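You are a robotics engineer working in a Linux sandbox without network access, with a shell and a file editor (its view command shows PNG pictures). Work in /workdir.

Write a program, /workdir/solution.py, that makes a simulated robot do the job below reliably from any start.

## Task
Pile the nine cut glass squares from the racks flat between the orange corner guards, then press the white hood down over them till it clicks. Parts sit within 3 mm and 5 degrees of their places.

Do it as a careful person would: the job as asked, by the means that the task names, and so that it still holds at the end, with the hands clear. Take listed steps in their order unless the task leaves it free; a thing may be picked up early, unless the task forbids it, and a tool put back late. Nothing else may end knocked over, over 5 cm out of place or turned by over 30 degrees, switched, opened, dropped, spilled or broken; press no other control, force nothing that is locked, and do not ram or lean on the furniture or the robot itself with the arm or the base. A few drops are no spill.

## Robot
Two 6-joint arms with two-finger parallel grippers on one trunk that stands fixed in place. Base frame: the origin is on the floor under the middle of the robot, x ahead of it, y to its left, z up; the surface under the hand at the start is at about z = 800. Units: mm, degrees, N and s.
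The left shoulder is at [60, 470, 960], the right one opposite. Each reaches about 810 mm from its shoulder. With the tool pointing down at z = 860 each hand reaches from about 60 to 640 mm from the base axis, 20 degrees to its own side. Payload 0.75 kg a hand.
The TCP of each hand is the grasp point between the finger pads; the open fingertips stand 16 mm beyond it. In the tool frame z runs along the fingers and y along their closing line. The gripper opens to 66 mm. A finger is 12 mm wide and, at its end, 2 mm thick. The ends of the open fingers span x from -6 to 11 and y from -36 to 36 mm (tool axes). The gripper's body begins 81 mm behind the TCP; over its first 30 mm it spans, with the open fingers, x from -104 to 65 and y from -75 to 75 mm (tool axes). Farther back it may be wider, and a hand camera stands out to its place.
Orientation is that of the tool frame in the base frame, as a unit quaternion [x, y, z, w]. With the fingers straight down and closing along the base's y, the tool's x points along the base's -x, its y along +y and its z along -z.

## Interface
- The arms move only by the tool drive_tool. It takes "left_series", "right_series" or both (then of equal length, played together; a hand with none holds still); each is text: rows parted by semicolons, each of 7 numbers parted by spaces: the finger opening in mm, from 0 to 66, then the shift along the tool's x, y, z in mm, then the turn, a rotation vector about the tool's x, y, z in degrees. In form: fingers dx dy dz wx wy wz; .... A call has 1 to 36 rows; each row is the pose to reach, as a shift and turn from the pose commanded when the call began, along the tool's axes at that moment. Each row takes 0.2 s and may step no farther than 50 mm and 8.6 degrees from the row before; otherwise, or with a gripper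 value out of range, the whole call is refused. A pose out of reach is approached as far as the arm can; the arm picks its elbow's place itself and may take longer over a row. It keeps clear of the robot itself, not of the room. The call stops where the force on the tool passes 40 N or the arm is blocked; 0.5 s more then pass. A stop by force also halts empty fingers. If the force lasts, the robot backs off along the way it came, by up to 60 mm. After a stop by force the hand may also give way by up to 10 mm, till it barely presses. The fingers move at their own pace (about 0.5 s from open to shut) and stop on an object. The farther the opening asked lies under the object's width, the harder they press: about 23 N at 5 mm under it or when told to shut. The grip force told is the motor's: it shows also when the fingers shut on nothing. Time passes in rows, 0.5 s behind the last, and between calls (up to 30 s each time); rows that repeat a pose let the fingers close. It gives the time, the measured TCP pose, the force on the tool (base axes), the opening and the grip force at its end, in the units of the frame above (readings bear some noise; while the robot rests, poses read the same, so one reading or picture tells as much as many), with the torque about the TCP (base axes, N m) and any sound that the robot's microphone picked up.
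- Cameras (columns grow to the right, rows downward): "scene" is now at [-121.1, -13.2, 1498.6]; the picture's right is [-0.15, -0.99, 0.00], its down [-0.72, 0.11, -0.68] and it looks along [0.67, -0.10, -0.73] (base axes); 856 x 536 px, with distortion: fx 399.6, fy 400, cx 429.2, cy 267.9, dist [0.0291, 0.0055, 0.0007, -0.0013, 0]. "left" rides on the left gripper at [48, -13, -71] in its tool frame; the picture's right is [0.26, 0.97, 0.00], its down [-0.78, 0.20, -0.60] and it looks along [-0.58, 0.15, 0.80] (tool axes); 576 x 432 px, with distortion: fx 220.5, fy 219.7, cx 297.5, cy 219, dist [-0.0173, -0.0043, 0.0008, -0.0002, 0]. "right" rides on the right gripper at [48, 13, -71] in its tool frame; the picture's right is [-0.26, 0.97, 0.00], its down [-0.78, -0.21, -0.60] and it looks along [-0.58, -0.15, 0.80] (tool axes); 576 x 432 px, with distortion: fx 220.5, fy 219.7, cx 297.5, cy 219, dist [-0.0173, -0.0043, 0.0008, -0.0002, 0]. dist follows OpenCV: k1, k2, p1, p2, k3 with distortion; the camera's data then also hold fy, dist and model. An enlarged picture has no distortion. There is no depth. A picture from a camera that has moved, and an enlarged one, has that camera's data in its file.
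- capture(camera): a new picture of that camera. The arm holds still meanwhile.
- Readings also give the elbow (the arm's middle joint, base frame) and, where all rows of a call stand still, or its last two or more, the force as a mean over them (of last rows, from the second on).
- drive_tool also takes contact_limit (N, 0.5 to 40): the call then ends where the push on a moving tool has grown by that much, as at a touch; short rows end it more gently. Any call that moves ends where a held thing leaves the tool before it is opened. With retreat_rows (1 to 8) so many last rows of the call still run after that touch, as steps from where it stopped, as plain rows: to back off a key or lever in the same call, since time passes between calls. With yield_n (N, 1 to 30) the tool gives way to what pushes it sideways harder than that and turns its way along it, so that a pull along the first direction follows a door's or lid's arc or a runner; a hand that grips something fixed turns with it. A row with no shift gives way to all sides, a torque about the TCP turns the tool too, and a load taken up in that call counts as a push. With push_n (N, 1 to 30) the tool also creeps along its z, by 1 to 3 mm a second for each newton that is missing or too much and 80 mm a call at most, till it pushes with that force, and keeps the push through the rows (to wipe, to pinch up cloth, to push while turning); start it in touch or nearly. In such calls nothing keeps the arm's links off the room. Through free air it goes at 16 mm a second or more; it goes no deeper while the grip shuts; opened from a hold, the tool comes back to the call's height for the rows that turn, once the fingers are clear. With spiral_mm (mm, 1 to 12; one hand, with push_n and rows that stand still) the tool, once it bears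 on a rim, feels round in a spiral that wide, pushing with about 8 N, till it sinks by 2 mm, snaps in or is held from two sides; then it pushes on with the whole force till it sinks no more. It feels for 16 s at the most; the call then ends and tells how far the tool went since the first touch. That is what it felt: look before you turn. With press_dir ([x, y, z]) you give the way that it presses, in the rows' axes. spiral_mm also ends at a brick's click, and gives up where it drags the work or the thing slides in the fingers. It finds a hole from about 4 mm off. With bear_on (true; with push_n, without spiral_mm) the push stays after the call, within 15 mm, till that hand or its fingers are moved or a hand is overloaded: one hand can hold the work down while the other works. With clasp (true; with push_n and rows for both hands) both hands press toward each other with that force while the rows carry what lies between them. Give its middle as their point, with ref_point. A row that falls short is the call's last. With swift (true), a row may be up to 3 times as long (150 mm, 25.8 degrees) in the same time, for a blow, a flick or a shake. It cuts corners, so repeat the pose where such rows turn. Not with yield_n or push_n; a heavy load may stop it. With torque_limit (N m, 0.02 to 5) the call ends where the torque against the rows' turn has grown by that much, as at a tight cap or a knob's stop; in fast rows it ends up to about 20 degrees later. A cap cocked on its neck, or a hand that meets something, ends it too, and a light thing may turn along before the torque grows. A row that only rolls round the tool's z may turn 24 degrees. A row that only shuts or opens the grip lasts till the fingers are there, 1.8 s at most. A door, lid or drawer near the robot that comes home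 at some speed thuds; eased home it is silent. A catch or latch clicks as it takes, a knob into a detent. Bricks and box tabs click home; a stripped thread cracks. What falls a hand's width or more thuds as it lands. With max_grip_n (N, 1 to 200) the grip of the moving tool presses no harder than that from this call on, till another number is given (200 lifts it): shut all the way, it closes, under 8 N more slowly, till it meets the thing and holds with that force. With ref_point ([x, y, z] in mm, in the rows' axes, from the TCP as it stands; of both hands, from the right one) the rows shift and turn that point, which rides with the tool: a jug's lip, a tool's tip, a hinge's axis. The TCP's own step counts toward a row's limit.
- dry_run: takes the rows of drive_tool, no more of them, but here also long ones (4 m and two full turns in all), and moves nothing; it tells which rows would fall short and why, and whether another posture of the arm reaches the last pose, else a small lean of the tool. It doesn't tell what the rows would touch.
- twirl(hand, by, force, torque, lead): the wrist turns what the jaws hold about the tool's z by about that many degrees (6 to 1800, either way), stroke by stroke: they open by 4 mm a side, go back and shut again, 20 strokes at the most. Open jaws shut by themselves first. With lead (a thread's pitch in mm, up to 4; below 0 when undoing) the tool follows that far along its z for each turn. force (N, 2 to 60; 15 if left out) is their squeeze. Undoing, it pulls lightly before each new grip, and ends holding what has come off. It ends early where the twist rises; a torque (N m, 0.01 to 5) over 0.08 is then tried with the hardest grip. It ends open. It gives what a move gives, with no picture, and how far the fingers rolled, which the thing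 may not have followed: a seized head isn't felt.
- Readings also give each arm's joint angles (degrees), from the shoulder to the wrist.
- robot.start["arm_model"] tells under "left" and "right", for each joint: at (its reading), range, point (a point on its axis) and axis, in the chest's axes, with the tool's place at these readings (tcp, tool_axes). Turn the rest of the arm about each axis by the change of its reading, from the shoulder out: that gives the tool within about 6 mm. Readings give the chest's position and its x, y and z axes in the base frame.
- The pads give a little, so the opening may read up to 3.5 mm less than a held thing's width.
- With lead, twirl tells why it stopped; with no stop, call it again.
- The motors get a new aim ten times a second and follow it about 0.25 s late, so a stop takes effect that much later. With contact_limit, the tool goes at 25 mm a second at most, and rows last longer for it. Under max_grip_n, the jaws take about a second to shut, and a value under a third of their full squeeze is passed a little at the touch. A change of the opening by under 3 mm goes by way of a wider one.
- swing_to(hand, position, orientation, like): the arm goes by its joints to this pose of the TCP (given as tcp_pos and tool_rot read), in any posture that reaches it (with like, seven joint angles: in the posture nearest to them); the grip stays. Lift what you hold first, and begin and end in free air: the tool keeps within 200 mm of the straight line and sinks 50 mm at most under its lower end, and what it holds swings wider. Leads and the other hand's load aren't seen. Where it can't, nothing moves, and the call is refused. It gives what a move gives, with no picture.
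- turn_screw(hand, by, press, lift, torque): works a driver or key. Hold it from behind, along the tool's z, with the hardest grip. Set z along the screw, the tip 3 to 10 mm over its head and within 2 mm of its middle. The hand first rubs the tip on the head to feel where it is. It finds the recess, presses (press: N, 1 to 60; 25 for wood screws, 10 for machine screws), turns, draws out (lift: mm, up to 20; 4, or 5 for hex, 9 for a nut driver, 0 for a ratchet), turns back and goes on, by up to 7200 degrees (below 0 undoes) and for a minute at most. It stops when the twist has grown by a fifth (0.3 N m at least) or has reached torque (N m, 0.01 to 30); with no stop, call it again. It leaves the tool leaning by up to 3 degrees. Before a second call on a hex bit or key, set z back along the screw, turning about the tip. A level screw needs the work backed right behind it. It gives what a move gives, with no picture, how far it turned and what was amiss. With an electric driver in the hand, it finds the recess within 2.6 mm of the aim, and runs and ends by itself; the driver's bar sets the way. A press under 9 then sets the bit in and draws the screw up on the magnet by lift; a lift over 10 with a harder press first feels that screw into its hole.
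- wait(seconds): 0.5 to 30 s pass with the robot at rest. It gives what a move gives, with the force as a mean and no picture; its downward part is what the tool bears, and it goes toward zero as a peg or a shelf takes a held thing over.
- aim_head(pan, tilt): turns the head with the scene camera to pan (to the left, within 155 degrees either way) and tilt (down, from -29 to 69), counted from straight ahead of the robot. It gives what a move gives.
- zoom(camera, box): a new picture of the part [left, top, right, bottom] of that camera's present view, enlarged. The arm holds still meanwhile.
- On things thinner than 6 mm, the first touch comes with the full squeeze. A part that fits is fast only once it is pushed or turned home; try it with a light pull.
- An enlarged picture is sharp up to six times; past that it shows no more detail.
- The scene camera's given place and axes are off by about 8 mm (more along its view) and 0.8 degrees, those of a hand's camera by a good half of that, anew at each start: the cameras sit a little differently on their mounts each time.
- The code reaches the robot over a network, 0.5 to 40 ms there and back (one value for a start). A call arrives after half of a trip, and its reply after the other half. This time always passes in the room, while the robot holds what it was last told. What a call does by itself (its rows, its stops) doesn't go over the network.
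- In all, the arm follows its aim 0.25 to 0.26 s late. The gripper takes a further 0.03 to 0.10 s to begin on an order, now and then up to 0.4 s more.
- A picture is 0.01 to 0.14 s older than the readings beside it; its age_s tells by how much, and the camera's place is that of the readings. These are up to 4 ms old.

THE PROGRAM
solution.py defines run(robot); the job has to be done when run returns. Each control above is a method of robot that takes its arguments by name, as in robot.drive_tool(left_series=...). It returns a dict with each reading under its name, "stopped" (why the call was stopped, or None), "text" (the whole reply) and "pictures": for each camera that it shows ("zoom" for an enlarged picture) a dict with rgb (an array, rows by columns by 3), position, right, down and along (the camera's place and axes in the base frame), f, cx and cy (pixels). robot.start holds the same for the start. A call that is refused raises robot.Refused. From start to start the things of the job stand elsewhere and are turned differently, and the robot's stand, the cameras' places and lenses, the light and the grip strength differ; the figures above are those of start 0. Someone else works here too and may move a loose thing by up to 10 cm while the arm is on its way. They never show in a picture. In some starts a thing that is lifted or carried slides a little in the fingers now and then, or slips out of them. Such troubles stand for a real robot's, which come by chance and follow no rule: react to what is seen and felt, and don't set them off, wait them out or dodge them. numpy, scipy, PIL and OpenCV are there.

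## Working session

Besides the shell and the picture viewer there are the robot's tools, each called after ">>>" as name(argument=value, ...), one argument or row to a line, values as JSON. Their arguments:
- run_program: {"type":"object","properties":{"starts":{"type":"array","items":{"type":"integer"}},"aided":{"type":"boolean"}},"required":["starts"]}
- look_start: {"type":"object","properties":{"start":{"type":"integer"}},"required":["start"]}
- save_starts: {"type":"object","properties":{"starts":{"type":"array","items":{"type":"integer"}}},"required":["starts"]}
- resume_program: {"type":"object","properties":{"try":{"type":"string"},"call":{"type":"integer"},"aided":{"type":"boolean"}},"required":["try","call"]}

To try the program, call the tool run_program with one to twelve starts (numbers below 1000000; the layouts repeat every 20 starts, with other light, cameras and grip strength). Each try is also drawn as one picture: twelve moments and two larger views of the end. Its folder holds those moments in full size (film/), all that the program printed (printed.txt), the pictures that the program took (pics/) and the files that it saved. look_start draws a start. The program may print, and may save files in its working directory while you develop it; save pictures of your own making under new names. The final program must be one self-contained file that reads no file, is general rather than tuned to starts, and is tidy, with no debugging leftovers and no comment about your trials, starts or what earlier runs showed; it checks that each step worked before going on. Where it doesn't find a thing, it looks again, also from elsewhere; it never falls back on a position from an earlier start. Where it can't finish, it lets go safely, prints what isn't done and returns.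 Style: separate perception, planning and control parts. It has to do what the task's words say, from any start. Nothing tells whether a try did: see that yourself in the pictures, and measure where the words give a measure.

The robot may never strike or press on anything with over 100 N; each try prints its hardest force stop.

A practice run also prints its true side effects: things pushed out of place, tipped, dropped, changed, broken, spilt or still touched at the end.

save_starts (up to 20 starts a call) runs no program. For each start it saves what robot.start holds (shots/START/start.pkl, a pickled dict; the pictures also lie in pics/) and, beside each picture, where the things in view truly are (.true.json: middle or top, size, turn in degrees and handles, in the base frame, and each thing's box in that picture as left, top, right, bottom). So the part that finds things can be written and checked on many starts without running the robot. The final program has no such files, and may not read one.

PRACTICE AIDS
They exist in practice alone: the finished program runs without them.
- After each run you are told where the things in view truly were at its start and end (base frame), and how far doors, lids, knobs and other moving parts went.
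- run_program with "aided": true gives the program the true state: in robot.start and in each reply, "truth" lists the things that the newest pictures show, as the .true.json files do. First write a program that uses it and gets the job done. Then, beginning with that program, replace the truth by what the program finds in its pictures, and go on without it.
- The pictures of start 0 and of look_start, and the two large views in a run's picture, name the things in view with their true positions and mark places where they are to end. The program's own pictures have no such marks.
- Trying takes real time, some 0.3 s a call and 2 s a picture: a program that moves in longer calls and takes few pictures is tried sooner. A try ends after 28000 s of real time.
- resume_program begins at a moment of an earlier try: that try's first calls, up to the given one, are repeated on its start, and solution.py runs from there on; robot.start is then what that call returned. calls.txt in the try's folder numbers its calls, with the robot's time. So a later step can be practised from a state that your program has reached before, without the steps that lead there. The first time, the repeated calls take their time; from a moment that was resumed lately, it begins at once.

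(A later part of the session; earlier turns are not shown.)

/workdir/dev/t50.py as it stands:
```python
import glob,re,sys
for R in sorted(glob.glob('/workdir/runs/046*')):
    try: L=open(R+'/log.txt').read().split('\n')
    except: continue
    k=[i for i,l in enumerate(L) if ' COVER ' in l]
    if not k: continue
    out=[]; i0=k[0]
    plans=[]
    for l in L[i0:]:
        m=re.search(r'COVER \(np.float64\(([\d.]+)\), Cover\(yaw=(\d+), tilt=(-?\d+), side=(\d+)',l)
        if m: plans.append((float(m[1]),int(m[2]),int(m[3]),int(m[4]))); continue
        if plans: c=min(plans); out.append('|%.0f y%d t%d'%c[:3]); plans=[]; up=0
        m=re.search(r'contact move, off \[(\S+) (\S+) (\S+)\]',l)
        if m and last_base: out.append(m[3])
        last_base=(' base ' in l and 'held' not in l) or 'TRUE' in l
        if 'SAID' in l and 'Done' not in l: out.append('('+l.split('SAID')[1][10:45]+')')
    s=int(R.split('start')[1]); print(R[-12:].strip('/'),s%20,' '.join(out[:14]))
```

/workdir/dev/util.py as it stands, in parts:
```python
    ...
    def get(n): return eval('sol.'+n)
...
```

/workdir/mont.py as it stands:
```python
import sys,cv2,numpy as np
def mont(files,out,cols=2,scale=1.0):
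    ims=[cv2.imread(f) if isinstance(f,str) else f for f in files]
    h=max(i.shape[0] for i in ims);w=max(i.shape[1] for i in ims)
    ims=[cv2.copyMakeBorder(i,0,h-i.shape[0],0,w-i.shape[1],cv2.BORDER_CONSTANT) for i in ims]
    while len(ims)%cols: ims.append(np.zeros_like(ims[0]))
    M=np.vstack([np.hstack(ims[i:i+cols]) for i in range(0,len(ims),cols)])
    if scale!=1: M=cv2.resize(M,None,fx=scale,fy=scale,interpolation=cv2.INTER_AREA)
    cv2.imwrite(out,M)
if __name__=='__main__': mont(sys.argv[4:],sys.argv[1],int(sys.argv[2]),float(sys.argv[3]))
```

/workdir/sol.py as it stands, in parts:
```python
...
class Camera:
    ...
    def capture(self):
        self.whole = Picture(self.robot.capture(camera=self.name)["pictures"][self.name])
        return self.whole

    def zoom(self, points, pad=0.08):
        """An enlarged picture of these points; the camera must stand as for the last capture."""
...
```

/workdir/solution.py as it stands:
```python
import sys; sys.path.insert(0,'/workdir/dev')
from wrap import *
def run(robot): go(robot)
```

>>> run_program(
  starts=[625,645,632,652,638,658,621,629,603,616],
)

```text
start 625: the program ran to its end; ended at 636 s after 312 calls; force stops 0; side effects: none; picture: runs/046_start625/film.png
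truly, at the start (base frame, mm): square packing base middle [502.0, 118.0, 858.0], turned -60.0 degrees; cut glass square middle [393.0, 302.0, 871.0], turned -89.0 degrees; cut glass square middle [429.0, 302.0, 871.0], turned -89.0 degrees; cut glass square middle [465.0, 303.0, 871.0], turned -89.0 degrees; cut glass square middle [501.0, 303.0, 871.0], turned -89.0 degrees; cut glass square middle [537.0, 304.0, 871.0], turned -89.0 degrees; cut glass square middle [573.0, 304.0, 871.0], turned -89.0 degrees; cut glass square middle [372.0, -99.0, 871.0], turned -89.0 degrees; cut glass square middle [408.0, -98.0, 871.0], turned -89.0 degrees; cut glass square middle [444.0, -98.0, 871.0], turned -89.0 degrees; white packing hood middle [563.0, -91.0, 855.0], turned -89.0 degrees; packing board middle [486.0, 103.0, 818.0], turned -89.0 degrees; first square of the single glass strip middle [352.0, -297.0, 802.0], turned -91.0 degrees; second square of the single glass strip middle [461.0, -299.0, 802.0], turned -91.0 degrees; top square of the stack middle [725.0, 365.0, 973.0], turned -89.0 degrees; stacked glass square middle [724.0, 367.0, 963.0], turned -90.0 degrees
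truly, at the end (base frame, mm): square packing base middle [505.0, 119.0, 858.0], turned -61.0 degrees; cut glass square middle [506.0, 118.0, 856.0], turned -61.0 degrees; cut glass square middle [504.0, 118.0, 861.0], turned -61.0 degrees; cut glass square middle [506.0, 119.0, 866.0], turned -61.0 degrees; cut glass square middle [504.0, 118.0, 871.0], turned -151.0 degrees; cut glass square middle [504.0, 119.0, 876.0], turned -61.0 degrees; cut glass square middle [505.0, 119.0, 881.0], turned -61.0 degrees; cut glass square middle [504.0, 118.0, 891.0], turned -61.0 degrees; cut glass square middle [504.0, 118.0, 896.0], turned 119.0 degrees; white packing hood middle [505.0, 119.0, 888.0], turned -61.0 degrees; single glass square middle [358.0, -467.0, 802.0], turned -83.0 degrees; first square of the single glass strip middle [352.0, -297.0, 802.0], turned -91.0 degrees; second square of the single glass strip middle [461.0, -299.0, 802.0], turned -91.0 degrees
312 Done: the panes lie flat between the guards and the hood has clicked home.

start 645: the program ran to its end; ended at 658 s after 322 calls; force stops 0; side effects: none; picture: runs/046_start645/film.png
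truly, at the start (base frame, mm): square packing base middle [502.0, 118.0, 858.0], turned -60.0 degrees; cut glass square middle [393.0, 302.0, 871.0], turned -89.0 degrees; cut glass square middle [429.0, 302.0, 871.0], turned -89.0 degrees; cut glass square middle [465.0, 303.0, 871.0], turned -89.0 degrees; cut glass square middle [501.0, 303.0, 871.0], turned -89.0 degrees; cut glass square middle [537.0, 304.0, 871.0], turned -89.0 degrees; cut glass square middle [573.0, 304.0, 871.0], turned -89.0 degrees; cut glass square middle [372.0, -98.0, 871.0], turned -89.0 degrees; cut glass square middle [408.0, -98.0, 871.0], turned -89.0 degrees; cut glass square middle [444.0, -98.0, 871.0], turned -89.0 degrees; white packing hood middle [563.0, -91.0, 855.0], turned -89.0 degrees; single glass square middle [358.0, -467.0, 802.0], turned -83.0 degrees; first square of the left glass strip middle [606.0, -638.0, 802.0], turned -90.0 degrees; first square of the middle glass strip middle [606.0, -748.0, 802.0], turned -90.0 degrees; first square of the right glass strip middle [607.0, -858.0, 802.0], turned -90.0 degrees; second square of the left glass strip middle [715.0, -638.0, 802.0], turned -90.0 degrees
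truly, at the end (base frame, mm): square packing base middle [503.0, 119.0, 858.0], turned -61.0 degrees; cut glass square middle [504.0, 118.0, 856.0], turned -61.0 degrees; cut glass square middle [504.0, 118.0, 861.0], turned -60.0 degrees; cut glass square middle [504.0, 119.0, 866.0], turned -60.0 degrees; cut glass square middle [503.0, 117.0, 871.0], turned -151.0 degrees; cut glass square middle [504.0, 119.0, 876.0], turned -61.0 degrees; cut glass square middle [503.0, 120.0, 881.0], turned -61.0 degrees; cut glass square middle [503.0, 118.0, 891.0], turned -60.0 degrees; cut glass square middle [504.0, 119.0, 896.0], turned 120.0 degrees; white packing hood middle [503.0, 119.0, 888.0], turned -61.0 degrees; single glass square middle [358.0, -467.0, 802.0], turned -83.0 degrees; first square of the single glass strip middle [352.0, -297.0, 802.0], turned -91.0 degrees; second square of the single glass strip middle [461.0, -299.0, 802.0], turned -91.0 degrees
322 Done: the panes lie flat between the guards and the hood has clicked home.

start 632: the program ran to its end; ended at 630 s after 313 calls; force stops 0; side effects: none; picture: runs/046_start632/film.png
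truly, at the start (base frame, mm): square packing base middle [520.0, 118.0, 858.0], turned 157.0 degrees; cut glass square middle [383.0, 319.0, 871.0], turned -89.0 degrees; cut glass square middle [419.0, 320.0, 871.0], turned -89.0 degrees; cut glass square middle [455.0, 320.0, 871.0], turned -89.0 degrees; cut glass square middle [491.0, 320.0, 871.0], turned -89.0 degrees; cut glass square middle [527.0, 321.0, 871.0], turned -89.0 degrees; cut glass square middle [563.0, 321.0, 871.0], turned -89.0 degrees; cut glass square middle [361.0, -81.0, 871.0], turned -89.0 degrees; cut glass square middle [397.0, -81.0, 871.0], turned -89.0 degrees; cut glass square middle [433.0, -80.0, 871.0], turned -89.0 degrees; white packing hood middle [552.0, -74.0, 855.0], turned -89.0 degrees; single glass square middle [358.0, -467.0, 802.0], turned -83.0 degrees; first square of the left glass strip middle [606.0, -638.0, 802.0], turned -90.0 degrees; first square of the middle glass strip middle [606.0, -748.0, 802.0], turned -90.0 degrees; first square of the right glass strip middle [607.0, -858.0, 802.0], turned -90.0 degrees; second square of the left glass strip middle [715.0, -638.0, 802.0], turned -90.0 degrees
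truly, at the end (base frame, mm): square packing base middle [520.0, 117.0, 858.0], turned 157.0 degrees; cut glass square middle [520.0, 116.0, 856.0], turned -113.0 degrees; cut glass square middle [520.0, 116.0, 861.0], turned -113.0 degrees; cut glass square middle [520.0, 116.0, 866.0], turned -113.0 degrees; cut glass square middle [520.0, 116.0, 871.0], turned -113.0 degrees; cut glass square middle [520.0, 116.0, 876.0], turned -113.0 degrees; cut glass square middle [520.0, 117.0, 881.0], turned -113.0 degrees; cut glass square middle [520.0, 116.0, 886.0], turned -113.0 degrees; cut glass square middle [521.0, 116.0, 891.0], turned -113.0 degrees; cut glass square middle [519.0, 118.0, 896.0], turned -23.0 degrees; white packing hood middle [520.0, 117.0, 888.0], turned -113.0 degrees; single glass square middle [358.0, -467.0, 802.0], turned -83.0 degrees; first square of the single glass strip middle [352.0, -297.0, 802.0], turned -91.0 degrees; second square of the single glass strip middle [461.0, -299.0, 802.0], turned -91.0 degrees
313 Done: the panes lie flat between the guards and the hood has clicked home.

start 652: the program ran to its end; ended at 611 s after 309 calls; force stops 0; side effects: none; picture: runs/046_start652/film.png
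truly, at the start (base frame, mm): square packing base middle [520.0, 118.0, 858.0], turned 157.0 degrees; cut glass square middle [383.0, 319.0, 871.0], turned -89.0 degrees; cut glass square middle [419.0, 320.0, 871.0], turned -89.0 degrees; cut glass square middle [455.0, 320.0, 871.0], turned -89.0 degrees; cut glass square middle [491.0, 320.0, 871.0], turned -89.0 degrees; cut glass square middle [527.0, 321.0, 871.0], turned -89.0 degrees; cut glass square middle [563.0, 321.0, 871.0], turned -89.0 degrees; cut glass square middle [361.0, -81.0, 871.0], turned -89.0 degrees; cut glass square middle [397.0, -81.0, 871.0], turned -89.0 degrees; cut glass square middle [433.0, -80.0, 871.0], turned -89.0 degrees; white packing hood middle [552.0, -74.0, 855.0], turned -89.0 degrees; packing board middle [475.0, 120.0, 818.0], turned -89.0 degrees; first square of the single glass strip middle [352.0, -297.0, 802.0], turned -91.0 degrees; second square of the single glass strip middle [461.0, -299.0, 802.0], turned -91.0 degrees; top square of the stack middle [725.0, 365.0, 973.0], turned -89.0 degrees; stacked glass square middle [724.0, 367.0, 963.0], turned -90.0 degrees
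truly, at the end (base frame, mm): square packing base middle [520.0, 117.0, 858.0], turned 157.0 degrees; white packing hood middle [520.0, 117.0, 888.0], turned -23.0 degrees; single glass square middle [358.0, -467.0, 802.0], turned -83.0 degrees; first square of the single glass strip middle [352.0, -297.0, 802.0], turned -91.0 degrees; second square of the single glass strip middle [461.0, -299.0, 802.0], turned -91.0 degrees
309 Done: the panes lie flat between the guards and the hood has clicked home.

start 638: the program ran to its end; ended at 654 s after 327 calls; force stops 0; side effects: none; picture: runs/046_start638/film.png
truly, at the start (base frame, mm): square packing base middle [577.0, -31.0, 858.0], turned -3.0 degrees; cut glass square middle [375.0, 119.0, 871.0], turned -90.0 degrees; cut glass square middle [411.0, 119.0, 871.0], turned -90.0 degrees; cut glass square middle [447.0, 119.0, 871.0], turned -90.0 degrees; cut glass square middle [483.0, 120.0, 871.0], turned -90.0 degrees; cut glass square middle [519.0, 120.0, 871.0], turned -90.0 degrees; cut glass square middle [555.0, 120.0, 871.0], turned -90.0 degrees; cut glass square middle [352.0, -281.0, 871.0], turned -90.0 degrees; cut glass square middle [388.0, -281.0, 871.0], turned -90.0 degrees; cut glass square middle [424.0, -281.0, 871.0], turned -90.0 degrees; white packing hood middle [556.0, -240.0, 855.0], turned -117.0 degrees; packing board middle [466.0, -80.0, 818.0], turned -90.0 degrees
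truly, at the end (base frame, mm): square packing base middle [578.0, -30.0, 858.0], turned -3.0 degrees; cut glass square middle [578.0, -29.0, 856.0], turned -93.0 degrees; cut glass square middle [577.0, -29.0, 876.0], turned -93.0 degrees; cut glass square middle [579.0, -30.0, 881.0], turned -93.0 degrees; cut glass square middle [579.0, -30.0, 886.0], turned -93.0 degrees; cut glass square middle [578.0, -29.0, 891.0], turned -93.0 degrees; cut glass square middle [579.0, -31.0, 896.0], turned -3.0 degrees; cut glass square middle [579.0, -31.0, 861.0], turned -93.0 degrees; cut glass square middle [579.0, -30.0, 866.0], turned -93.0 degrees; cut glass square middle [579.0, -30.0, 871.0], turned -93.0 degrees; white packing hood middle [578.0, -30.0, 888.0], turned -93.0 degrees; first square of the single glass strip middle [352.0, -497.0, 802.0], turned -91.0 degrees; single glass square middle [358.0, -667.0, 802.0], turned -83.0 degrees; second square of the single glass strip middle [461.0, -499.0, 802.0], turned -91.0 degrees; third square of the single glass strip middle [570.0, -501.0, 802.0], turned -91.0 degrees
327 Done: the panes lie flat between the guards and the hood has clicked home.

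start 658: the program ran to its end; ended at 627 s after 318 calls; force stops 0; side effects: none; picture: runs/046_start658/film.png
truly, at the start (base frame, mm): square packing base middle [577.0, -31.0, 858.0], turned -3.0 degrees; cut glass square middle [375.0, 119.0, 871.0], turned -90.0 degrees; cut glass square middle [411.0, 119.0, 871.0], turned -90.0 degrees; cut glass square middle [447.0, 119.0, 871.0], turned -90.0 degrees; cut glass square middle [483.0, 120.0, 871.0], turned -90.0 degrees; cut glass square middle [519.0, 120.0, 871.0], turned -90.0 degrees; cut glass square middle [555.0, 120.0, 871.0], turned -90.0 degrees; cut glass square middle [352.0, -281.0, 871.0], turned -90.0 degrees; cut glass square middle [388.0, -281.0, 871.0], turned -90.0 degrees; cut glass square middle [424.0, -281.0, 871.0], turned -90.0 degrees; white packing hood middle [556.0, -240.0, 855.0], turned -117.0 degrees; packing board middle [466.0, -80.0, 818.0], turned -90.0 degrees; first square of the single glass strip middle [352.0, -497.0, 802.0], turned -91.0 degrees
truly, at the end (base frame, mm): square packing base middle [579.0, -30.0, 858.0], turned -3.0 degrees; cut glass square middle [578.0, -30.0, 856.0], turned -93.0 degrees; cut glass square middle [577.0, -29.0, 876.0], turned -93.0 degrees; cut glass square middle [578.0, -30.0, 881.0], turned -93.0 degrees; cut glass square middle [578.0, -29.0, 886.0], turned -93.0 degrees; cut glass square middle [578.0, -30.0, 891.0], turned -93.0 degrees; cut glass square middle [579.0, -31.0, 896.0], turned -3.0 degrees; cut glass square middle [579.0, -30.0, 861.0], turned -93.0 degrees; cut glass square middle [579.0, -30.0, 866.0], turned -93.0 degrees; cut glass square middle [578.0, -29.0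, 871.0], turned -93.0 degrees; white packing hood middle [579.0, -30.0, 888.0], turned -93.0 degrees; first square of the single glass strip middle [352.0, -497.0, 802.0], turned -91.0 degrees; single glass square middle [358.0, -667.0, 802.0], turned -83.0 degrees; second square of the single glass strip middle [461.0, -499.0, 802.0], turned -91.0 degrees; third square of the single glass strip middle [570.0, -501.0, 802.0], turned -91.0 degrees
318 Done: the panes lie flat between the guards and the hood has clicked home.

start 621: the program ran to its end; ended at 661 s after 325 calls; force stops 0; side effects: none; picture: runs/046_start621/film.png
truly, at the start (base frame, mm): square packing base middle [456.0, 107.0, 858.0], turned 159.0 degrees; cut glass square middle [391.0, 279.0, 871.0], turned -90.0 degrees; cut glass square middle [427.0, 279.0, 871.0], turned -90.0 degrees; cut glass square middle [463.0, 279.0, 871.0], turned -90.0 degrees; cut glass square middle [499.0, 279.0, 871.0], turned -90.0 degrees; cut glass square middle [535.0, 279.0, 871.0], turned -90.0 degrees; cut glass square middle [571.0, 279.0, 871.0], turned -90.0 degrees; cut glass square middle [366.0, -122.0, 871.0], turned -90.0 degrees; cut glass square middle [402.0, -121.0, 871.0], turned -90.0 degrees; cut glass square middle [438.0, -121.0, 871.0], turned -90.0 degrees; white packing hood middle [557.0, -116.0, 855.0], turned -90.0 degrees; single glass square middle [358.0, -517.0, 802.0], turned -83.0 degrees; first square of the left glass strip middle [606.0, -688.0, 802.0], turned -90.0 degrees; first square of the middle glass strip middle [606.0, -798.0, 802.0], turned -90.0 degrees; first square of the single glass strip middle [352.0, -347.0, 802.0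], turned -91.0 degrees; second square of the single glass strip middle [461.0, -349.0, 802.0], turned -91.0 degrees
truly, at the end (base frame, mm): square packing base middle [457.0, 107.0, 858.0], turned 159.0 degrees; cut glass square middle [458.0, 106.0, 856.0], turned -111.0 degrees; cut glass square middle [457.0, 106.0, 861.0], turned -111.0 degrees; cut glass square middle [458.0, 106.0, 866.0], turned -111.0 degrees; cut glass square middle [458.0, 106.0, 871.0], turned -111.0 degrees; cut glass square middle [457.0, 105.0, 876.0], turned -21.0 degrees; cut glass square middle [458.0, 107.0, 881.0], turned -111.0 degrees; cut glass square middle [458.0, 107.0, 896.0], turned 159.0 degrees; white packing hood middle [457.0, 107.0, 888.0], turned -111.0 degrees; single glass square middle [358.0, -517.0, 802.0], turned -83.0 degrees; first square of the single glass strip middle [352.0, -347.0, 802.0], turned -91.0 degrees; second square of the single glass strip middle [461.0, -349.0, 802.0], turned -91.0 degrees
325 Done: the panes lie flat between the guards and the hood has clicked home.

start 629: the program ran to its end; ended at 291 s after 144 calls; force stops 0; side effects: none; picture: runs/046_start629/film.png
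truly, at the start (base frame, mm): square packing base middle [570.0, 161.0, 858.0], turned 26.0 degrees; cut glass square middle [406.0, 339.0, 871.0], turned -92.0 degrees; cut glass square middle [442.0, 338.0, 871.0], turned -92.0 degrees; cut glass square middle [478.0, 337.0, 871.0], turned -92.0 degrees; cut glass square middle [514.0, 335.0, 871.0], turned -92.0 degrees; cut glass square middle [550.0, 334.0, 871.0], turned -92.0 degrees; cut glass square middle [586.0, 333.0, 871.0], turned -92.0 degrees; cut glass square middle [366.0, -60.0, 871.0], turned -92.0 degrees; cut glass square middle [402.0, -61.0, 871.0], turned -92.0 degrees; cut glass square middle [438.0, -62.0, 871.0], turned -92.0 degrees; white packing hood middle [553.0, -31.0, 855.0], turned 163.0 degrees; first square of the single glass strip middle [352.0, -297.0, 802.0], turned -91.0 degrees; packing board middle [489.0, 136.0, 818.0], turned -92.0 degrees; top square of the stack middle [725.0, 365.0, 973.0], turned -89.0 degrees; stacked glass square middle [724.0, 367.0, 963.0], turned -90.0 degrees; stacked glass square middle [727.0, 365.0, 968.0], turned -90.0 degrees
truly, at the end (base frame, mm): square packing base middle [570.0, 161.0, 858.0], turned 26.0 degrees; cut glass square middle [565.0, 160.0, 881.0], turned -60.0 degrees; cut glass square middle [442.0, 338.0, 871.0], turned -92.0 degrees; cut glass square middle [478.0, 337.0, 871.0], turned -92.0 degrees; cut glass square middle [514.0, 335.0, 871.0], turned -92.0 degrees; cut glass square middle [550.0, 334.0, 871.0], turned -92.0 degrees; cut glass square middle [586.0, 333.0, 871.0], turned -92.0 degrees; cut glass square middle [366.0, -60.0, 871.0], turned -92.0 degrees; cut glass square middle [402.0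, -61.0, 871.0], turned -92.0 degrees; cut glass square middle [438.0, -62.0, 871.0], turned -92.0 degrees; white packing hood middle [553.0, -31.0, 855.0], turned 163.0 degrees; single glass square middle [358.0, -467.0, 802.0], turned -83.0 degrees; first square of the single glass strip middle [352.0, -297.0, 802.0], turned -91.0 degrees; second square of the single glass strip middle [461.0, -299.0, 802.0], turned -91.0 degrees
57 reseating
70 Setback: the last pane does not lie flat.
78 reseating
91 Setback: the last pane does not lie flat.
99 reseating
111 Setback: the last pane does not lie flat.
119 Setback: the last pane does not lie flat.
127 Setback: the last pane does not lie flat.
135 Setback: the last pane does not lie flat.
143 Setback: the last pane does not lie flat.
144 Not done: piling 9 of the 9 panes, and pressing the hood home.

start 603: the program ran to its end; ended at 630 s after 305 calls; force stops 0; side effects: none; picture: runs/046_start603/film.png
truly, at the start (base frame, mm): square packing base middle [361.0, 146.0, 858.0], turned -117.0 degrees; cut glass square middle [299.0, 331.0, 871.0], turned -91.0 degrees; cut glass square middle [335.0, 330.0, 871.0], turned -91.0 degrees; cut glass square middle [371.0, 329.0, 871.0], turned -91.0 degrees; cut glass square middle [407.0, 328.0, 871.0], turned -91.0 degrees; cut glass square middle [443.0, 327.0, 871.0], turned -91.0 degrees; cut glass square middle [479.0, 326.0, 871.0], turned -91.0 degrees; cut glass square middle [263.0, -68.0, 871.0], turned -91.0 degrees; cut glass square middle [299.0, -69.0, 871.0], turned -91.0 degrees; cut glass square middle [335.0, -70.0, 871.0], turned -91.0 degrees; white packing hood middle [454.0, -68.0, 855.0], turned -91.0 degrees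; top square of the stack middle [625.0, 366.0, 973.0], turned -89.0 degrees; stacked glass square middle [624.0, 367.0, 963.0], turned -90.0 degrees; stacked glass square middle [627.0, 365.0, 968.0], turned -90.0 degrees; stacked glass square middle [624.0, 366.0, 958.0], turned -90.0 degrees; stacked glass square middle [624.0, 364.0, 953.0], turned -89.0 degrees
truly, at the end (base frame, mm): square packing base middle [361.0, 146.0, 858.0], turned -117.0 degrees; white packing hood middle [361.0, 146.0, 888.0], turned -27.0 degrees; single glass square middle [258.0, -467.0, 802.0], turned -83.0 degrees; top square of the stack middle [625.0, 366.0, 973.0], turned -89.0 degrees; stacked glass square middle [624.0, 367.0, 963.0], turned -90.0 degrees; stacked glass square middle [627.0, 365.0, 968.0], turned -90.0 degrees; stacked glass square middle [624.0, 366.0, 958.0], turned -90.0 degrees; stacked glass square middle [624.0, 364.0, 953.0], turned -89.0 degrees; stacked glass square middle [624.0, 365.0, 948.0], turned -89.0 degrees; stacked glass square middle [624.0, 366.0, 943.0], turned -89.0 degrees; stacked glass square middle [622.0, 365.0, 938.0], turned -89.0 degrees; stacked glass square middle [623.0, 366.0, 933.0], turned -89.0 degrees; first square of the single glass strip middle [252.0, -297.0, 802.0], turned -91.0 degrees; second square of the single glass strip middle [361.0, -299.0, 802.0], turned -91.0 degrees; tenth square from the top of the stack middle [623.0, 366.0, 928.0], turned -89.0 degrees; stacked glass square middle [622.0, 365.0, 923.0], turned -89.0 degrees
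305 Done: the panes lie flat between the guards and the hood has clicked home.

start 616: the program ran to its end; ended at 615 s after 309 calls; force stops 0; side effects: none; picture: runs/046_start616/film.png
truly, at the start (base frame, mm): square packing base middle [463.0, 34.0, 858.0], turned -1.0 degrees; cut glass square middle [285.0, 180.0, 871.0], turned -90.0 degrees; cut glass square middle [321.0, 180.0, 871.0], turned -90.0 degrees; cut glass square middle [357.0, 180.0, 871.0], turned -90.0 degrees; cut glass square middle [393.0, 180.0, 871.0], turned -90.0 degrees; cut glass square middle [429.0, 180.0, 871.0], turned -90.0 degrees; cut glass square middle [465.0, 180.0, 871.0], turned -90.0 degrees; cut glass square middle [259.0, -220.0, 871.0], turned -90.0 degrees; cut glass square middle [295.0, -220.0, 871.0], turned -90.0 degrees; cut glass square middle [331.0, -220.0, 871.0], turned -90.0 degrees; white packing hood middle [452.0, -260.0, 855.0], turned -78.0 degrees; packing board middle [375.0, -20.0, 818.0], turned -90.0 degrees; top square of the stack middle [625.0, 265.0, 973.0], turned -89.0 degrees; stacked glass square middle [624.0, 267.0, 963.0], turned -90.0 degrees; stacked glass square middle [627.0, 265.0, 968.0], turned -90.0 degrees; stacked glass square middle [624.0, 266.0, 958.0], turned -90.0 degrees
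truly, at the end (base frame, mm): square packing base middle [464.0, 34.0, 858.0], turned -1.0 degrees; cut glass square middle [464.0, 33.0, 856.0], turned -91.0 degrees; cut glass square middle [464.0, 33.0, 861.0], turned -91.0 degrees; cut glass square middle [464.0, 33.0, 866.0], turned -92.0 degrees; cut glass square middle [464.0, 34.0, 871.0], turned -92.0 degrees; cut glass square middle [464.0, 33.0, 876.0], turned -91.0 degrees; cut glass square middle [465.0, 34.0, 881.0], turned -91.0 degrees; white packing hood middle [464.0, 34.0, 888.0], turned -91.0 degrees; single glass square middle [258.0, -567.0, 802.0], turned -83.0 degrees; first square of the single glass strip middle [252.0, -397.0, 802.0], turned -91.0 degrees; second square of the single glass strip middle [361.0, -399.0, 802.0], turned -91.0 degrees; third square of the single glass strip middle [470.0, -401.0, 802.0], turned -91.0 degrees
309 Done: the panes lie flat between the guards and the hood has clicked home.
```

```bash
cd /workdir && python3 dev/odd.py 046 | cut -c1-200 | head -60; sed -i 's/0\[2-4\]\*/046*/' dev/t50.py; python3 dev/t50.py
```

```text
046_start603 pile z 0.1..1.5 sup>=0.97 tilt<=0.4 err  miss 1.8 tilt 60 209:H[1,0,7,0,0,0]
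046_start616 pile z -0.6..1.4 sup>=0.92 tilt<=0.9 err  miss 1.4 tilt 38 215:H[0,0,5,0,0,0]
046_start621 pile z -0.0..1.4 sup>=0.99 tilt<=0.7 err  miss 2.5 tilt 45 267:rack?0.61/72
046_start625 pile z -1.0..1.4 sup>=0.97 tilt<=0.8 err  miss 2.1 tilt 26 
046_start629 pile z -4.4..-4.1 sup>=0.79 tilt<=1.6 err  miss 1.4 tilt 60 29:H[0,0,12,0,0,0] 34:up5 35:H[-1,0,1,-5,-5,0] 37:H[0,0,0,-3,1,1] <57 reseating> <70 Setback: the last pane does not lie flat.>
046_start632 pile z -0.6..0.7 sup>=0.92 tilt<=0.6 err  miss 2.1 tilt 60 185:base?0.60/25
046_start638 pile z -1.1..1.0 sup>=0.89 tilt<=0.6 err  miss 2.4 tilt 26 
046_start645 pile z -1.2..1.4 sup>=0.91 tilt<=0.8 err  miss 2.0 tilt 26 
046_start652 pile z -1.8..0.9 sup>=0.93 tilt<=0.7 err  miss 1.9 tilt 60 
046_start658 pile z -1.0..1.2 sup>=0.87 tilt<=0.6 err  miss 2.9 tilt 26 
046_start603 3 |27 y150 t50 1.4
046_start616 16 |25 y60 t-40 -1.0
046_start621 1 |39 y270 t50 -4.0
046_start625 5 |66 y195 t60 -1.4
046_start632 12 |51 y270 t65 0.0
046_start638 18 |31 y195 t55 2.6
046_start645 5 |66 y195 t60 -5.5
046_start652 12 |58 y150 t60 -2.1
046_start658 18 |30 y195 t55 -1.1
```

```bash
cd /workdir && awk '$1>=15 && $1<=72' runs/046_start629/log.txt | cut -c1-170; ls runs/046_start629/*.jpg | head -30 | xargs -n1 basename | tr '\n' ' '
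```

```text
15 hood [-2.2 -0.6 2.2 0.0 -0.0 -0.0] sup 0.89/342 z2 0 prior [21.8 22.7 3.7 3.0 3.0 3.1] 3.1s
15 PICK 0 left ((-90.0, 200.0), 0, -15, 0) 15.0s
17 rack [-11.1 10.0 -2.2 -0.1 1.6 -1.8] sup 0.95/419 z2 1 prior [17.6 27.8 14.0 3.0 3.0 3.1] 2.6s
19 rack [-0.2 0.1 -0.4 -0.1 0.1 -0.0] sup 0.98/408 z2 0 prior [1.0 1.4 1.2 0.6 0.5 0.4] 0.2s
20 grip 24.0 24.4
21 settle 1 moves, miss 1.1
23 settle 2 moves, miss 1.2
24 pane [-0.3 0.4 -0.3 -0.1 0.0 -0.1] sup 0.99/157 z2 0 prior [3.0 2.0 3.0 1.0 0.7 1.0] 0.9s
25 grip 0 4.7
26 pane [0.2 0.2 0.0 0.1 -0.0 0.0] sup 1.00/117 z2 0 prior [0.5 0.8 0.2 1.0 0.2 0.7] 0.1s
27 LAY Lay(side=0, flip=0, tilt=60)
29 pane [-0.0 -0.5 0.2 -1.9 -0.1 -0.5] sup 0.56/183 z2 13 prior [0.7 0.2 0.3 1.0 0.3 0.4] 0.4s
29 pane [-0.2 0.0 12.2 0.4 -0.1 0.0] sup 0.99/151 z2 3 prior [1.5 0.2 7.0 1.0 0.7 0.4] 0.6s
29 pane [-0.3 0.0 12.1 0.4 -1.1 0.2] sup 0.99/144 z2 3 prior [14.0 0.2 8.0 1.0 10.0 0.4] 1.5s
29 held change [-0.2 0.1 12.2 0.4 -0.1 0.0] in base [36.3 4.4 164.8 36.3 113.4 164.4]
30 base [2.5 4.2 -1.4 0.3 0.4 0.1] sup 0.93/275 z2 1 prior [10.4 13.1 2.3 0.9 0.5 0.7] 2.1s
32 settle 1 moves, miss 1.3
33 pane [-0.1 -0.0 0.0 0.2 -0.0 0.0] sup 0.98/156 z2 0 prior [0.7 0.2 0.3 1.0 0.3 0.4] 0.5s
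33 pane [-0.2 0.0 0.6 0.2 -0.1 0.1] sup 0.98/155 z2 0 prior [1.5 0.2 7.0 1.0 0.7 0.4] 0.6s
33 pane [-0.1 0.0 0.5 0.2 -0.7 0.2] sup 0.99/151 z2 0 prior [14.0 0.2 8.0 1.0 10.0 0.4] 1.5s
33 held change [-0.1 -0.0 0.0 0.2 -0.0 0.0] in base [45.7 -54.0 105.4 45.7 55.0 105.5]
33 base [0.3 0.3 0.1 -0.0 0.0 0.1] sup 0.82/56 z2 0 prior [1.0 0.9 1.3 0.4 0.3 0.3] 0.6s
34 contact move, off [1.4 -0.7 5.1] 0.6 deg op 4.8 24.3
35 pane [0.2 -0.3 0.1 -2.4 -3.0 -0.5] sup 0.97/176 z2 2 prior [0.7 0.5 0.5 4.1 5.0 0.6] 0.1s
35 pane [-1.0 -0.2 1.1 -4.4 -5.1 -0.4] sup 0.98/178 z2 3 prior [1.5 0.5 7.0 4.1 5.0 0.6] 0.2s
35 pane [-1.0 -0.2 1.0 -2.3 -5.0 -0.3] sup 0.98/174 z2 1 prior [14.0 0.5 8.0 4.1 11.2 0.6] 0.6s
35 held change [-1.0 -0.0 1.1 -4.6 -5.1 -0.5] in base [54.8 -67.1 101.8 59.3 41.4 92.2]
36 contact move, off [-0.5 -0.2 -0.7] 0.5 deg op 4.7 24.2
37 pane [-0.1 0.0 -0.0 -3.3 0.7 0.6] sup 1.00/125 z2 2 prior [0.7 0.5 0.5 4.1 5.0 0.6] 0.3s
37 pane [-0.4 -0.0 -0.1 -3.5 0.9 0.6] sup 1.00/125 z2 2 prior [1.5 0.5 7.0 4.1 5.0 0.6] 0.3s
37 pane [-1.3 0.1 1.1 -3.3 -0.3 0.6] sup 0.99/123 z2 2 prior [14.0 0.5 8.0 4.1 11.2 0.6] 0.8s
37 held change [-0.1 0.2 -0.0 -3.3 0.7 0.6] in base [56.5 -63.2 121.2 60.7 45.5 114.5]
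40 settle 3 moves, miss 1.4
41 pane [0.1 0.0 0.0 -0.1 0.0 0.1] sup 1.00/115 z2 0 prior [0.7 0.2 0.3 1.0 0.3 0.4] 0.2s
41 pane [0.1 0.0 1.3 -0.2 0.1 0.1] sup 1.00/113 z2 0 prior [1.5 0.2 7.0 1.0 0.7 0.4] 0.2s
41 pane [-3.0 0.0 0.7 -0.3 1.6 0.1] sup 0.97/120 z2 0 prior [14.0 0.2 8.0 1.0 10.0 0.4] 0.4s
41 held change [0.1 0.0 0.0 -0.1 0.0 0.1] in base [46.3 -51.9 106.3 46.7 57.1 106.2]
41 base [-0.0 0.3 0.1 -0.0 -0.0 0.0] sup 0.74/53 z2 0 prior [0.9 0.9 1.3 0.4 0.3 0.3] 0.2s
42 contact move, off [0.5 -0.1 -2.0] 0.3 deg op 4.7 23.7
43 contact move, off [-0.2 -0.2 -4.1] 0.3 deg op 4.7 24.5
44 contact move, off [-0.0 -0.5 -0.7] 0.2 deg op 4.7 23.8
45 contact move, off [0.3 0.0 3.1] 0.2 deg op 4.7 23.5
46 contact move, off [-0.6 -1.4 3.8] 0.3 deg op 4.7 23.8
47 pane [0.2 -0.0 0.0 0.1 0.0 -0.2] sup 0.98/114 z2 0 prior [0.7 0.2 0.3 1.0 0.3 0.4] 0.1s
47 pane [0.3 0.0 0.1 0.0 -0.0 -0.2] sup 0.99/115 z2 0 prior [1.5 0.2 7.0 1.0 0.7 0.4] 0.4s
47 pane [0.9 0.0 0.6 0.1 1.5 -0.2] sup 0.96/121 z2 0 prior [14.0 0.2 8.0 1.0 10.0 0.4] 1.2s
47 held change [0.1 -0.0 -0.0 0.3 -0.0 -0.3] in base [51.1 -52.5 50.3 50.9 56.5 49.5]
48 grip 10.0 10.5
49 contact move, off [-0.1 0.1 -1.3] 0.3 deg op 10.5 0.4
50 grip 66.0 65.7
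51 contact move, off [0.8 0.1 -0.2] 0.2 deg op 65.6 0.1
52 contact move, off [1.9 -0.2 1.0] 0.4 deg op 66.0 1.3
55 base [0.6 -0.2 -1.1 0.1 0.3 -0.0] sup 0.91/288 z2 1 prior [2.2 1.7 1.5 0.4 0.4 0.8] 1.6s
55 pile [-0.8 -0.8 -4.1 -0.1 -1.0 0.1] sup 0.86/118 z2 11 prior [0.8 0.8 3.0 0.4 0.4 0.7] 0.5s
55 pile [-0.5 -0.6 -4.4 -0.4 -1.4 -0.1] sup 0.84/117 z2 3 prior [0.8 0.8 3.0 2.5 2.5 0.7] 0.4s
57 base [0.1 -0.0 -0.3 0.1 0.2 0.0] sup 0.92/288 z2 0 prior [1.8 1.7 1.1 0.3 0.3 0.8] 0.3s
57 pile [-0.9 -0.8 -4.1 -0.1 -1.1 0.1] sup 0.83/118 z2 11 prior [0.8 0.8 3.0 0.4 0.4 0.7] 0.2s
57 pile [-0.5 -0.5 -4.4 -0.4 -1.4 -0.1] sup 0.81/117 z2 3 prior [0.8 0.8 3.0 2.5 2.5 0.7] 0.2s
57 SAID reseating
60 base [0.7 -0.6 -0.2 0.0 0.3 0.1] sup 0.84/257 z2 2 prior [1.3 1.2 1.2 0.4 0.3 0.4] 0.2s
64 settle 3 moves, miss 0.7
66 contact move, off [0.5 0.6 -0.7] 0.1 deg op 65.2 0.0
67 contact move, off [1.0 0.6 1.3] 0.4 deg op 65.8 0.7
70 base [-0.2 0.1 -0.2 0.0 0.2 -0.0] sup 0.95/290 z2 0 prior [1.8 1.6 1.0 0.3 0.3 0.7] 0.5s
70 pile [-0.9 -0.8 -4.1 -0.1 -1.1 0.2] sup 0.81/118 z2 12 prior [0.8 0.8 3.0 0.4 0.4 0.7] 0.8s
70 pile [-0.5 -0.6 -4.3 -0.4 -1.5 -0.1] sup 0.79/118 z2 3 prior [0.8 0.8 3.0 2.5 2.5 0.7] 0.7s
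70 SAID Setback: the last pane does not lie flat.
71 grip 66.0 65.4
o005_finger.jpg o010_finger.jpg o013_rack.jpg o014_base.jpg o015_hood.jpg o017_rack.jpg o019_rack.jpg o024_pane.jpg o026_pane.jpg o029_pane.jpg o030_base.jpg o033_base.jpg o033_pane.jpg o035_pane.jpg o037_pane.jpg o041_base.jpg o041_pane.jpg o047_pane.jpg o055_base.jpg o055_pile.jpg o057_base.jpg o057_pile.jpg o060_base.jpg o070_base.jpg o070_pile.jpg o074_rack.jpg o075_base.jpg o076_hood.jpg o077_base.jpg o077_pile.jpg 
```

```bash
cd /workdir && R=runs/046_start629; python3 mont.py pics/m.png 3 0.8 $R/o033_pane.jpg $R/o035_pane.jpg $R/o047_pane.jpg $R/o060_base.jpg $R/o057_pile.jpg $R/o070_pile.jpg
```

```text
(no output)
```

View /workdir/pics/m.png

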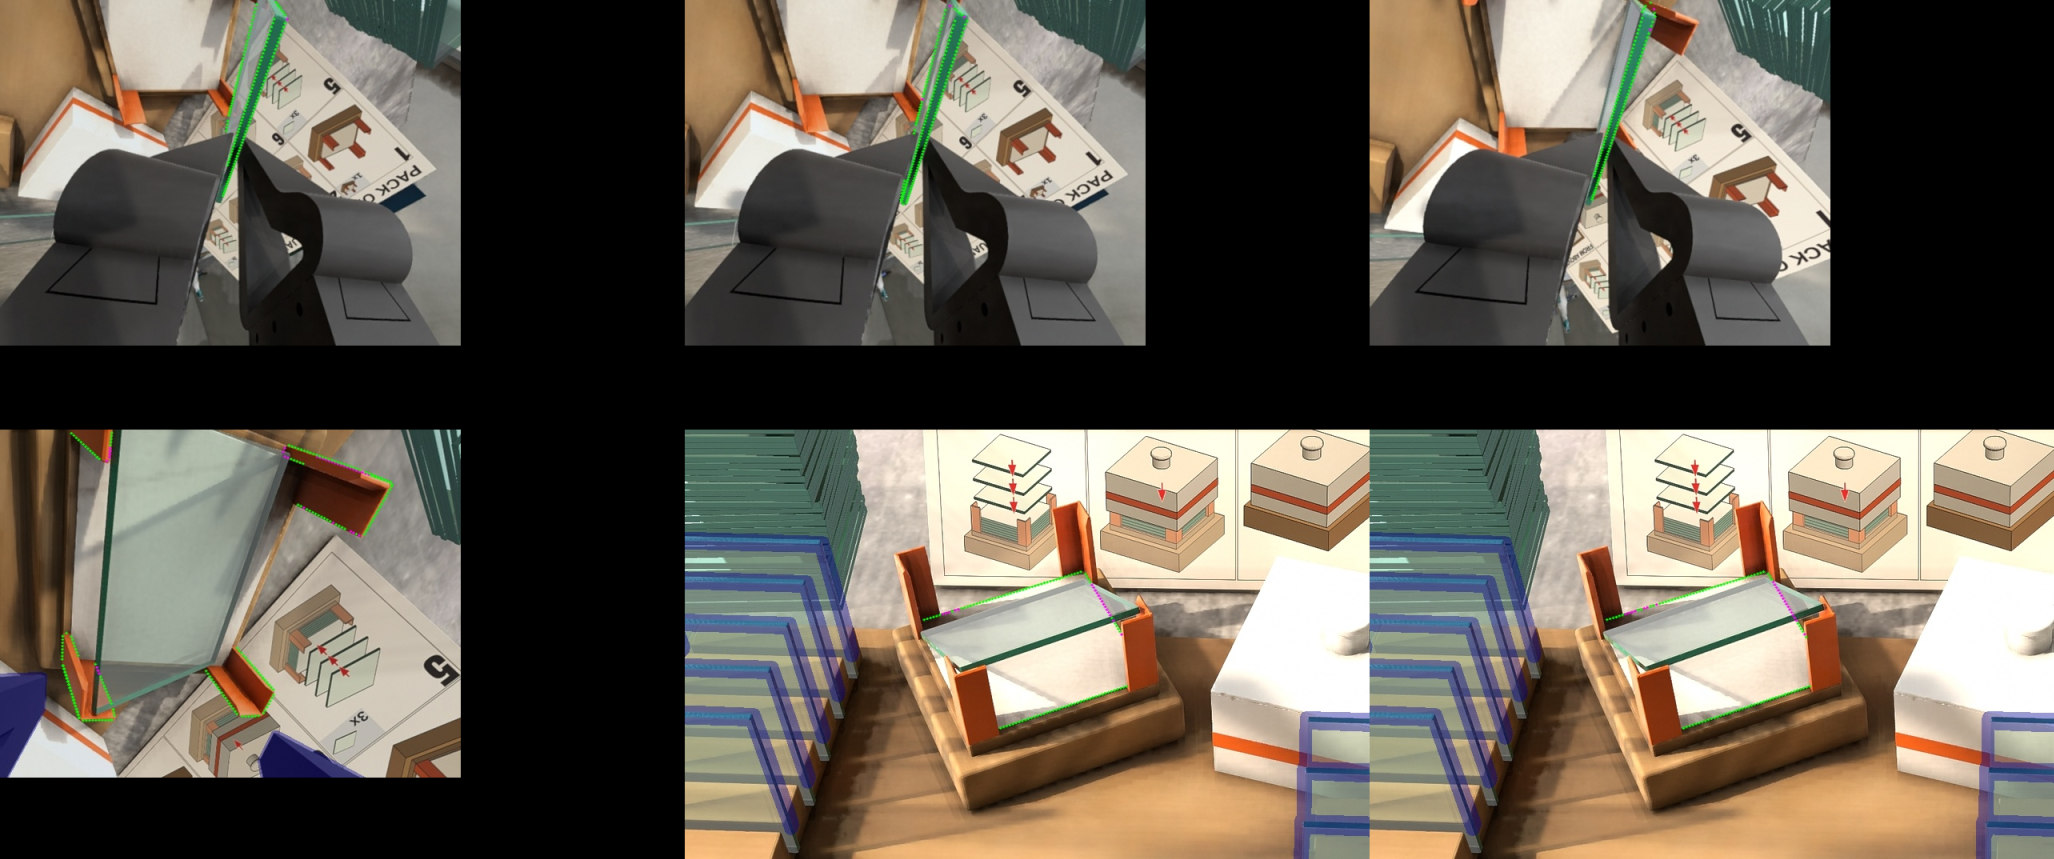

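```bash
cd /workdir && cat > dev/exp_peek.py <<'E'
import sys; sys.path.insert(0,'/workdir/dev')
from wrap import *
def run(robot):
    r=robot.zoom(camera='scene',box=[250,130,464,264])
    print([t for t in r.get('truth',[]) if abs(t['centre'][1]-161)<30 and t['centre'][0]<620])
    print(r['left_tcp_pos'],r['left_tool_rot'])
    robot.capture(camera='left')
E
cp dev/exp_peek.py solution.py; python3 - <<'E'
import json,glob
for f in sorted(glob.glob('/workdir/runs/046_start629/pics/*.json'))[-22:-18]: print(f,open(f).read()[:400])
E
sed -n 44,58p runs/046_start629/calls.txt
```

```text
/workdir/runs/046_start629/pics/143_zoom.json {"position": [-120.2, 0.2, 1498.6], "right": [0.0017, -1.0, 0.0], "down": [-0.7316, -0.0013, -0.6817], "along": [0.6817, 0.0012, -0.7316], "f": 1394.1, "cx": 670.3, "cy": 284.9, "age_s": 0.03}
/workdir/runs/046_start629/pics/144_zoom.json {"position": [-120.2, 0.2, 1498.6], "right": [0.0017, -1.0, 0.0], "down": [-0.7316, -0.0013, -0.6817], "along": [0.6817, 0.0012, -0.7316], "f": 1755.4, "cx": 346.0, "cy": 322.0, "age_s": 0.034}
/workdir/runs/046_start629/pics/145_zoom.json {"position": [-120.2, 0.2, 1498.6], "right": [0.0017, -1.0, 0.0], "down": [-0.7316, -0.0013, -0.6817], "along": [0.6817, 0.0012, -0.7316], "f": 1933.3, "cx": 747.3, "cy": 405.5, "age_s": 0.021}
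/workdir/runs/046_start629/pics/146_zoom.json {"position": [-120.2, 0.2, 1498.6], "right": [0.0017, -1.0, 0.0], "down": [-0.7316, -0.0013, -0.6817], "along": [0.6817, 0.0012, -0.7316], "f": 1934.0, "cx": 744.9, "cy": 405.5, "age_s": 0.047}
44 88.4 s drive_tool
45 90.4 s drive_tool
46 92.2 s drive_tool
47 92.3 s capture
48 94.4 s drive_tool
49 96.6 s drive_tool
50 98.4 s drive_tool
51 101.4 s drive_tool
52 104.3 s drive_tool
53 106.5 s drive_tool
54 110.1 s drive_tool
55 110.1 s zoom
56 116.0 s drive_tool
57 116.0 s zoom
58 122.3 s drive_tool
```

>>> resume_program(
  try="046_start629",
  call=47,
  aided=true,
)

```text
start 629: the program crashed; ended at 92 s after 1 calls; force stops 0; side effects: pile square0 is still touched; picture: runs/047_start629/film.png
truly, at the start (base frame, mm): square packing base middle [570.0, 161.0, 858.0], turned 26.0 degrees; cut glass square middle [406.0, 339.0, 871.0], turned -92.0 degrees; cut glass square middle [442.0, 338.0, 871.0], turned -92.0 degrees; cut glass square middle [478.0, 337.0, 871.0], turned -92.0 degrees; cut glass square middle [514.0, 335.0, 871.0], turned -92.0 degrees; cut glass square middle [550.0, 334.0, 871.0], turned -92.0 degrees; cut glass square middle [586.0, 333.0, 871.0], turned -92.0 degrees; cut glass square middle [366.0, -60.0, 871.0], turned -92.0 degrees; cut glass square middle [402.0, -61.0, 871.0], turned -92.0 degrees; cut glass square middle [438.0, -62.0, 871.0], turned -92.0 degrees; white packing hood middle [553.0, -31.0, 855.0], turned 163.0 degrees; first square of the single glass strip middle [352.0, -297.0, 802.0], turned -91.0 degrees; packing board middle [489.0, 136.0, 818.0], turned -92.0 degrees; top square of the stack middle [725.0, 365.0, 973.0],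 turned -89.0 degrees; stacked glass square middle [724.0, 367.0, 963.0], turned -90.0 degrees; stacked glass square middle [727.0, 365.0, 968.0], turned -90.0 degrees
truly, at the end (base frame, mm): square packing base middle [570.0, 161.0, 858.0], turned 26.0 degrees; cut glass square middle [583.0, 172.0, 907.0], turned -62.0 degrees; cut glass square middle [442.0, 338.0, 871.0], turned -92.0 degrees; cut glass square middle [478.0, 337.0, 871.0], turned -92.0 degrees; cut glass square middle [514.0, 335.0, 871.0], turned -92.0 degrees; cut glass square middle [550.0, 334.0, 871.0], turned -92.0 degrees; cut glass square middle [586.0, 333.0, 871.0], turned -92.0 degrees; cut glass square middle [366.0, -60.0, 871.0], turned -92.0 degrees; cut glass square middle [402.0, -61.0, 871.0], turned -92.0 degrees; cut glass square middle [438.0, -62.0, 871.0], turned -92.0 degrees; white packing hood middle [553.0, -31.0, 855.0], turned 163.0 degrees; packing board middle [489.0, 136.0, 818.0], turned -92.0 degrees; leaflet middle [780.0, 39.0, 933.0], turned -91.0 degrees; stacked glass square middle [724.0, 364.0, 953.0], turned -89.0 degrees; stacked glass square middle [722.0, 365.0, 938.0], turned -89.0 degrees; stacked glass square middle [724.0, 365.0, 948.0], turned -89.0 degrees
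[{'name': 'square packing base', 'centre': [570.0, 161.0, 858.0], 'size': [142.0, 142.0, 98.0], 'yaw': 26.0, 'tilt': 0, 'foot_top_z': [809.0, 907.0]}, {'name': 'cut glass square', 'centre': [583.0, 172.0, 907.0], 'size': [109.0, 109.0, 5.0], 'yaw': -62.0, 'tilt': 113, 'foot_top_z': [854.0, 959.0]}, {'name': 'packing board', 'centre': [489.0, 136.0, 818.0], 'size': [540.0, 290.0, 37.0], 'yaw': -92.0, 'tilt': 0, 'foot_top_z': [800.0, 837.0]}]
Traceback (most recent call last):
  File "solution.py", line 6, in run
    print(r['left_tcp_pos'],r['left_tool_rot'])
          ~^^^^^^^^^^^^^^^^
KeyError: 'left_tcp_pos'
```

>>> resume_program(
  try="046_start629",
  call=50,
  aided=true,
)

```text
start 629: the program crashed; ended at 98 s after 1 calls; force stops 0; side effects: pile square0 is still touched; picture: runs/048_start629/film.png
truly, at the start (base frame, mm): square packing base middle [570.0, 161.0, 858.0], turned 26.0 degrees; cut glass square middle [406.0, 339.0, 871.0], turned -92.0 degrees; cut glass square middle [442.0, 338.0, 871.0], turned -92.0 degrees; cut glass square middle [478.0, 337.0, 871.0], turned -92.0 degrees; cut glass square middle [514.0, 335.0, 871.0], turned -92.0 degrees; cut glass square middle [550.0, 334.0, 871.0], turned -92.0 degrees; cut glass square middle [586.0, 333.0, 871.0], turned -92.0 degrees; cut glass square middle [366.0, -60.0, 871.0], turned -92.0 degrees; cut glass square middle [402.0, -61.0, 871.0], turned -92.0 degrees; cut glass square middle [438.0, -62.0, 871.0], turned -92.0 degrees; white packing hood middle [553.0, -31.0, 855.0], turned 163.0 degrees; first square of the single glass strip middle [352.0, -297.0, 802.0], turned -91.0 degrees; packing board middle [489.0, 136.0, 818.0], turned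 -92.0 degrees; top square of the stack middle [725.0, 365.0, 973.0], turned -89.0 degrees; stacked glass square middle [724.0, 367.0, 963.0], turned -90.0 degrees; stacked glass square middle [727.0, 365.0, 968.0], turned -90.0 degrees
truly, at the end (base frame, mm): square packing base middle [570.0, 161.0, 858.0], turned 26.0 degrees; cut glass square middle [572.0, 166.0, 896.0], turned -63.0 degrees; cut glass square middle [442.0, 338.0, 871.0], turned -92.0 degrees; cut glass square middle [478.0, 337.0, 871.0], turned -92.0 degrees; cut glass square middle [514.0, 335.0, 871.0], turned -92.0 degrees; cut glass square middle [550.0, 334.0, 871.0], turned -92.0 degrees; cut glass square middle [586.0, 333.0, 871.0], turned -92.0 degrees; cut glass square middle [366.0, -60.0, 871.0], turned -92.0 degrees; cut glass square middle [402.0, -61.0, 871.0], turned -92.0 degrees; cut glass square middle [438.0, -62.0, 871.0], turned -92.0 degrees; white packing hood middle [553.0, -31.0, 855.0], turned 163.0 degrees; packing board middle [489.0, 136.0, 818.0], turned -92.0 degrees; leaflet middle [780.0, 39.0, 933.0], turned -91.0 degrees; stacked glass square middle [722.0, 365.0, 938.0], turned -89.0 degrees; stacked glass square middle [722.0, 365.0, 923.0], turned -89.0 degrees; stacked glass square middle [724.0, 364.0, 953.0], turned -89.0 degrees
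[{'name': 'square packing base', 'centre': [570.0, 161.0, 858.0], 'size': [142.0, 142.0, 98.0], 'yaw': 26.0, 'tilt': 0, 'foot_top_z': [809.0, 907.0]}, {'name': 'cut glass square', 'centre': [572.0, 166.0, 896.0], 'size': [109.0, 109.0, 5.0], 'yaw': -63.0, 'tilt': 131, 'foot_top_z': [854.0, 939.0]}, {'name': 'packing board', 'centre': [489.0, 136.0, 818.0], 'size': [540.0, 290.0, 37.0], 'yaw': -92.0, 'tilt': 0, 'foot_top_z': [800.0, 837.0]}]
Traceback (most recent call last):
  File "solution.py", line 6, in run
    print(r['left_tcp_pos'],r['left_tool_rot'])
          ~^^^^^^^^^^^^^^^^
KeyError: 'left_tcp_pos'
```

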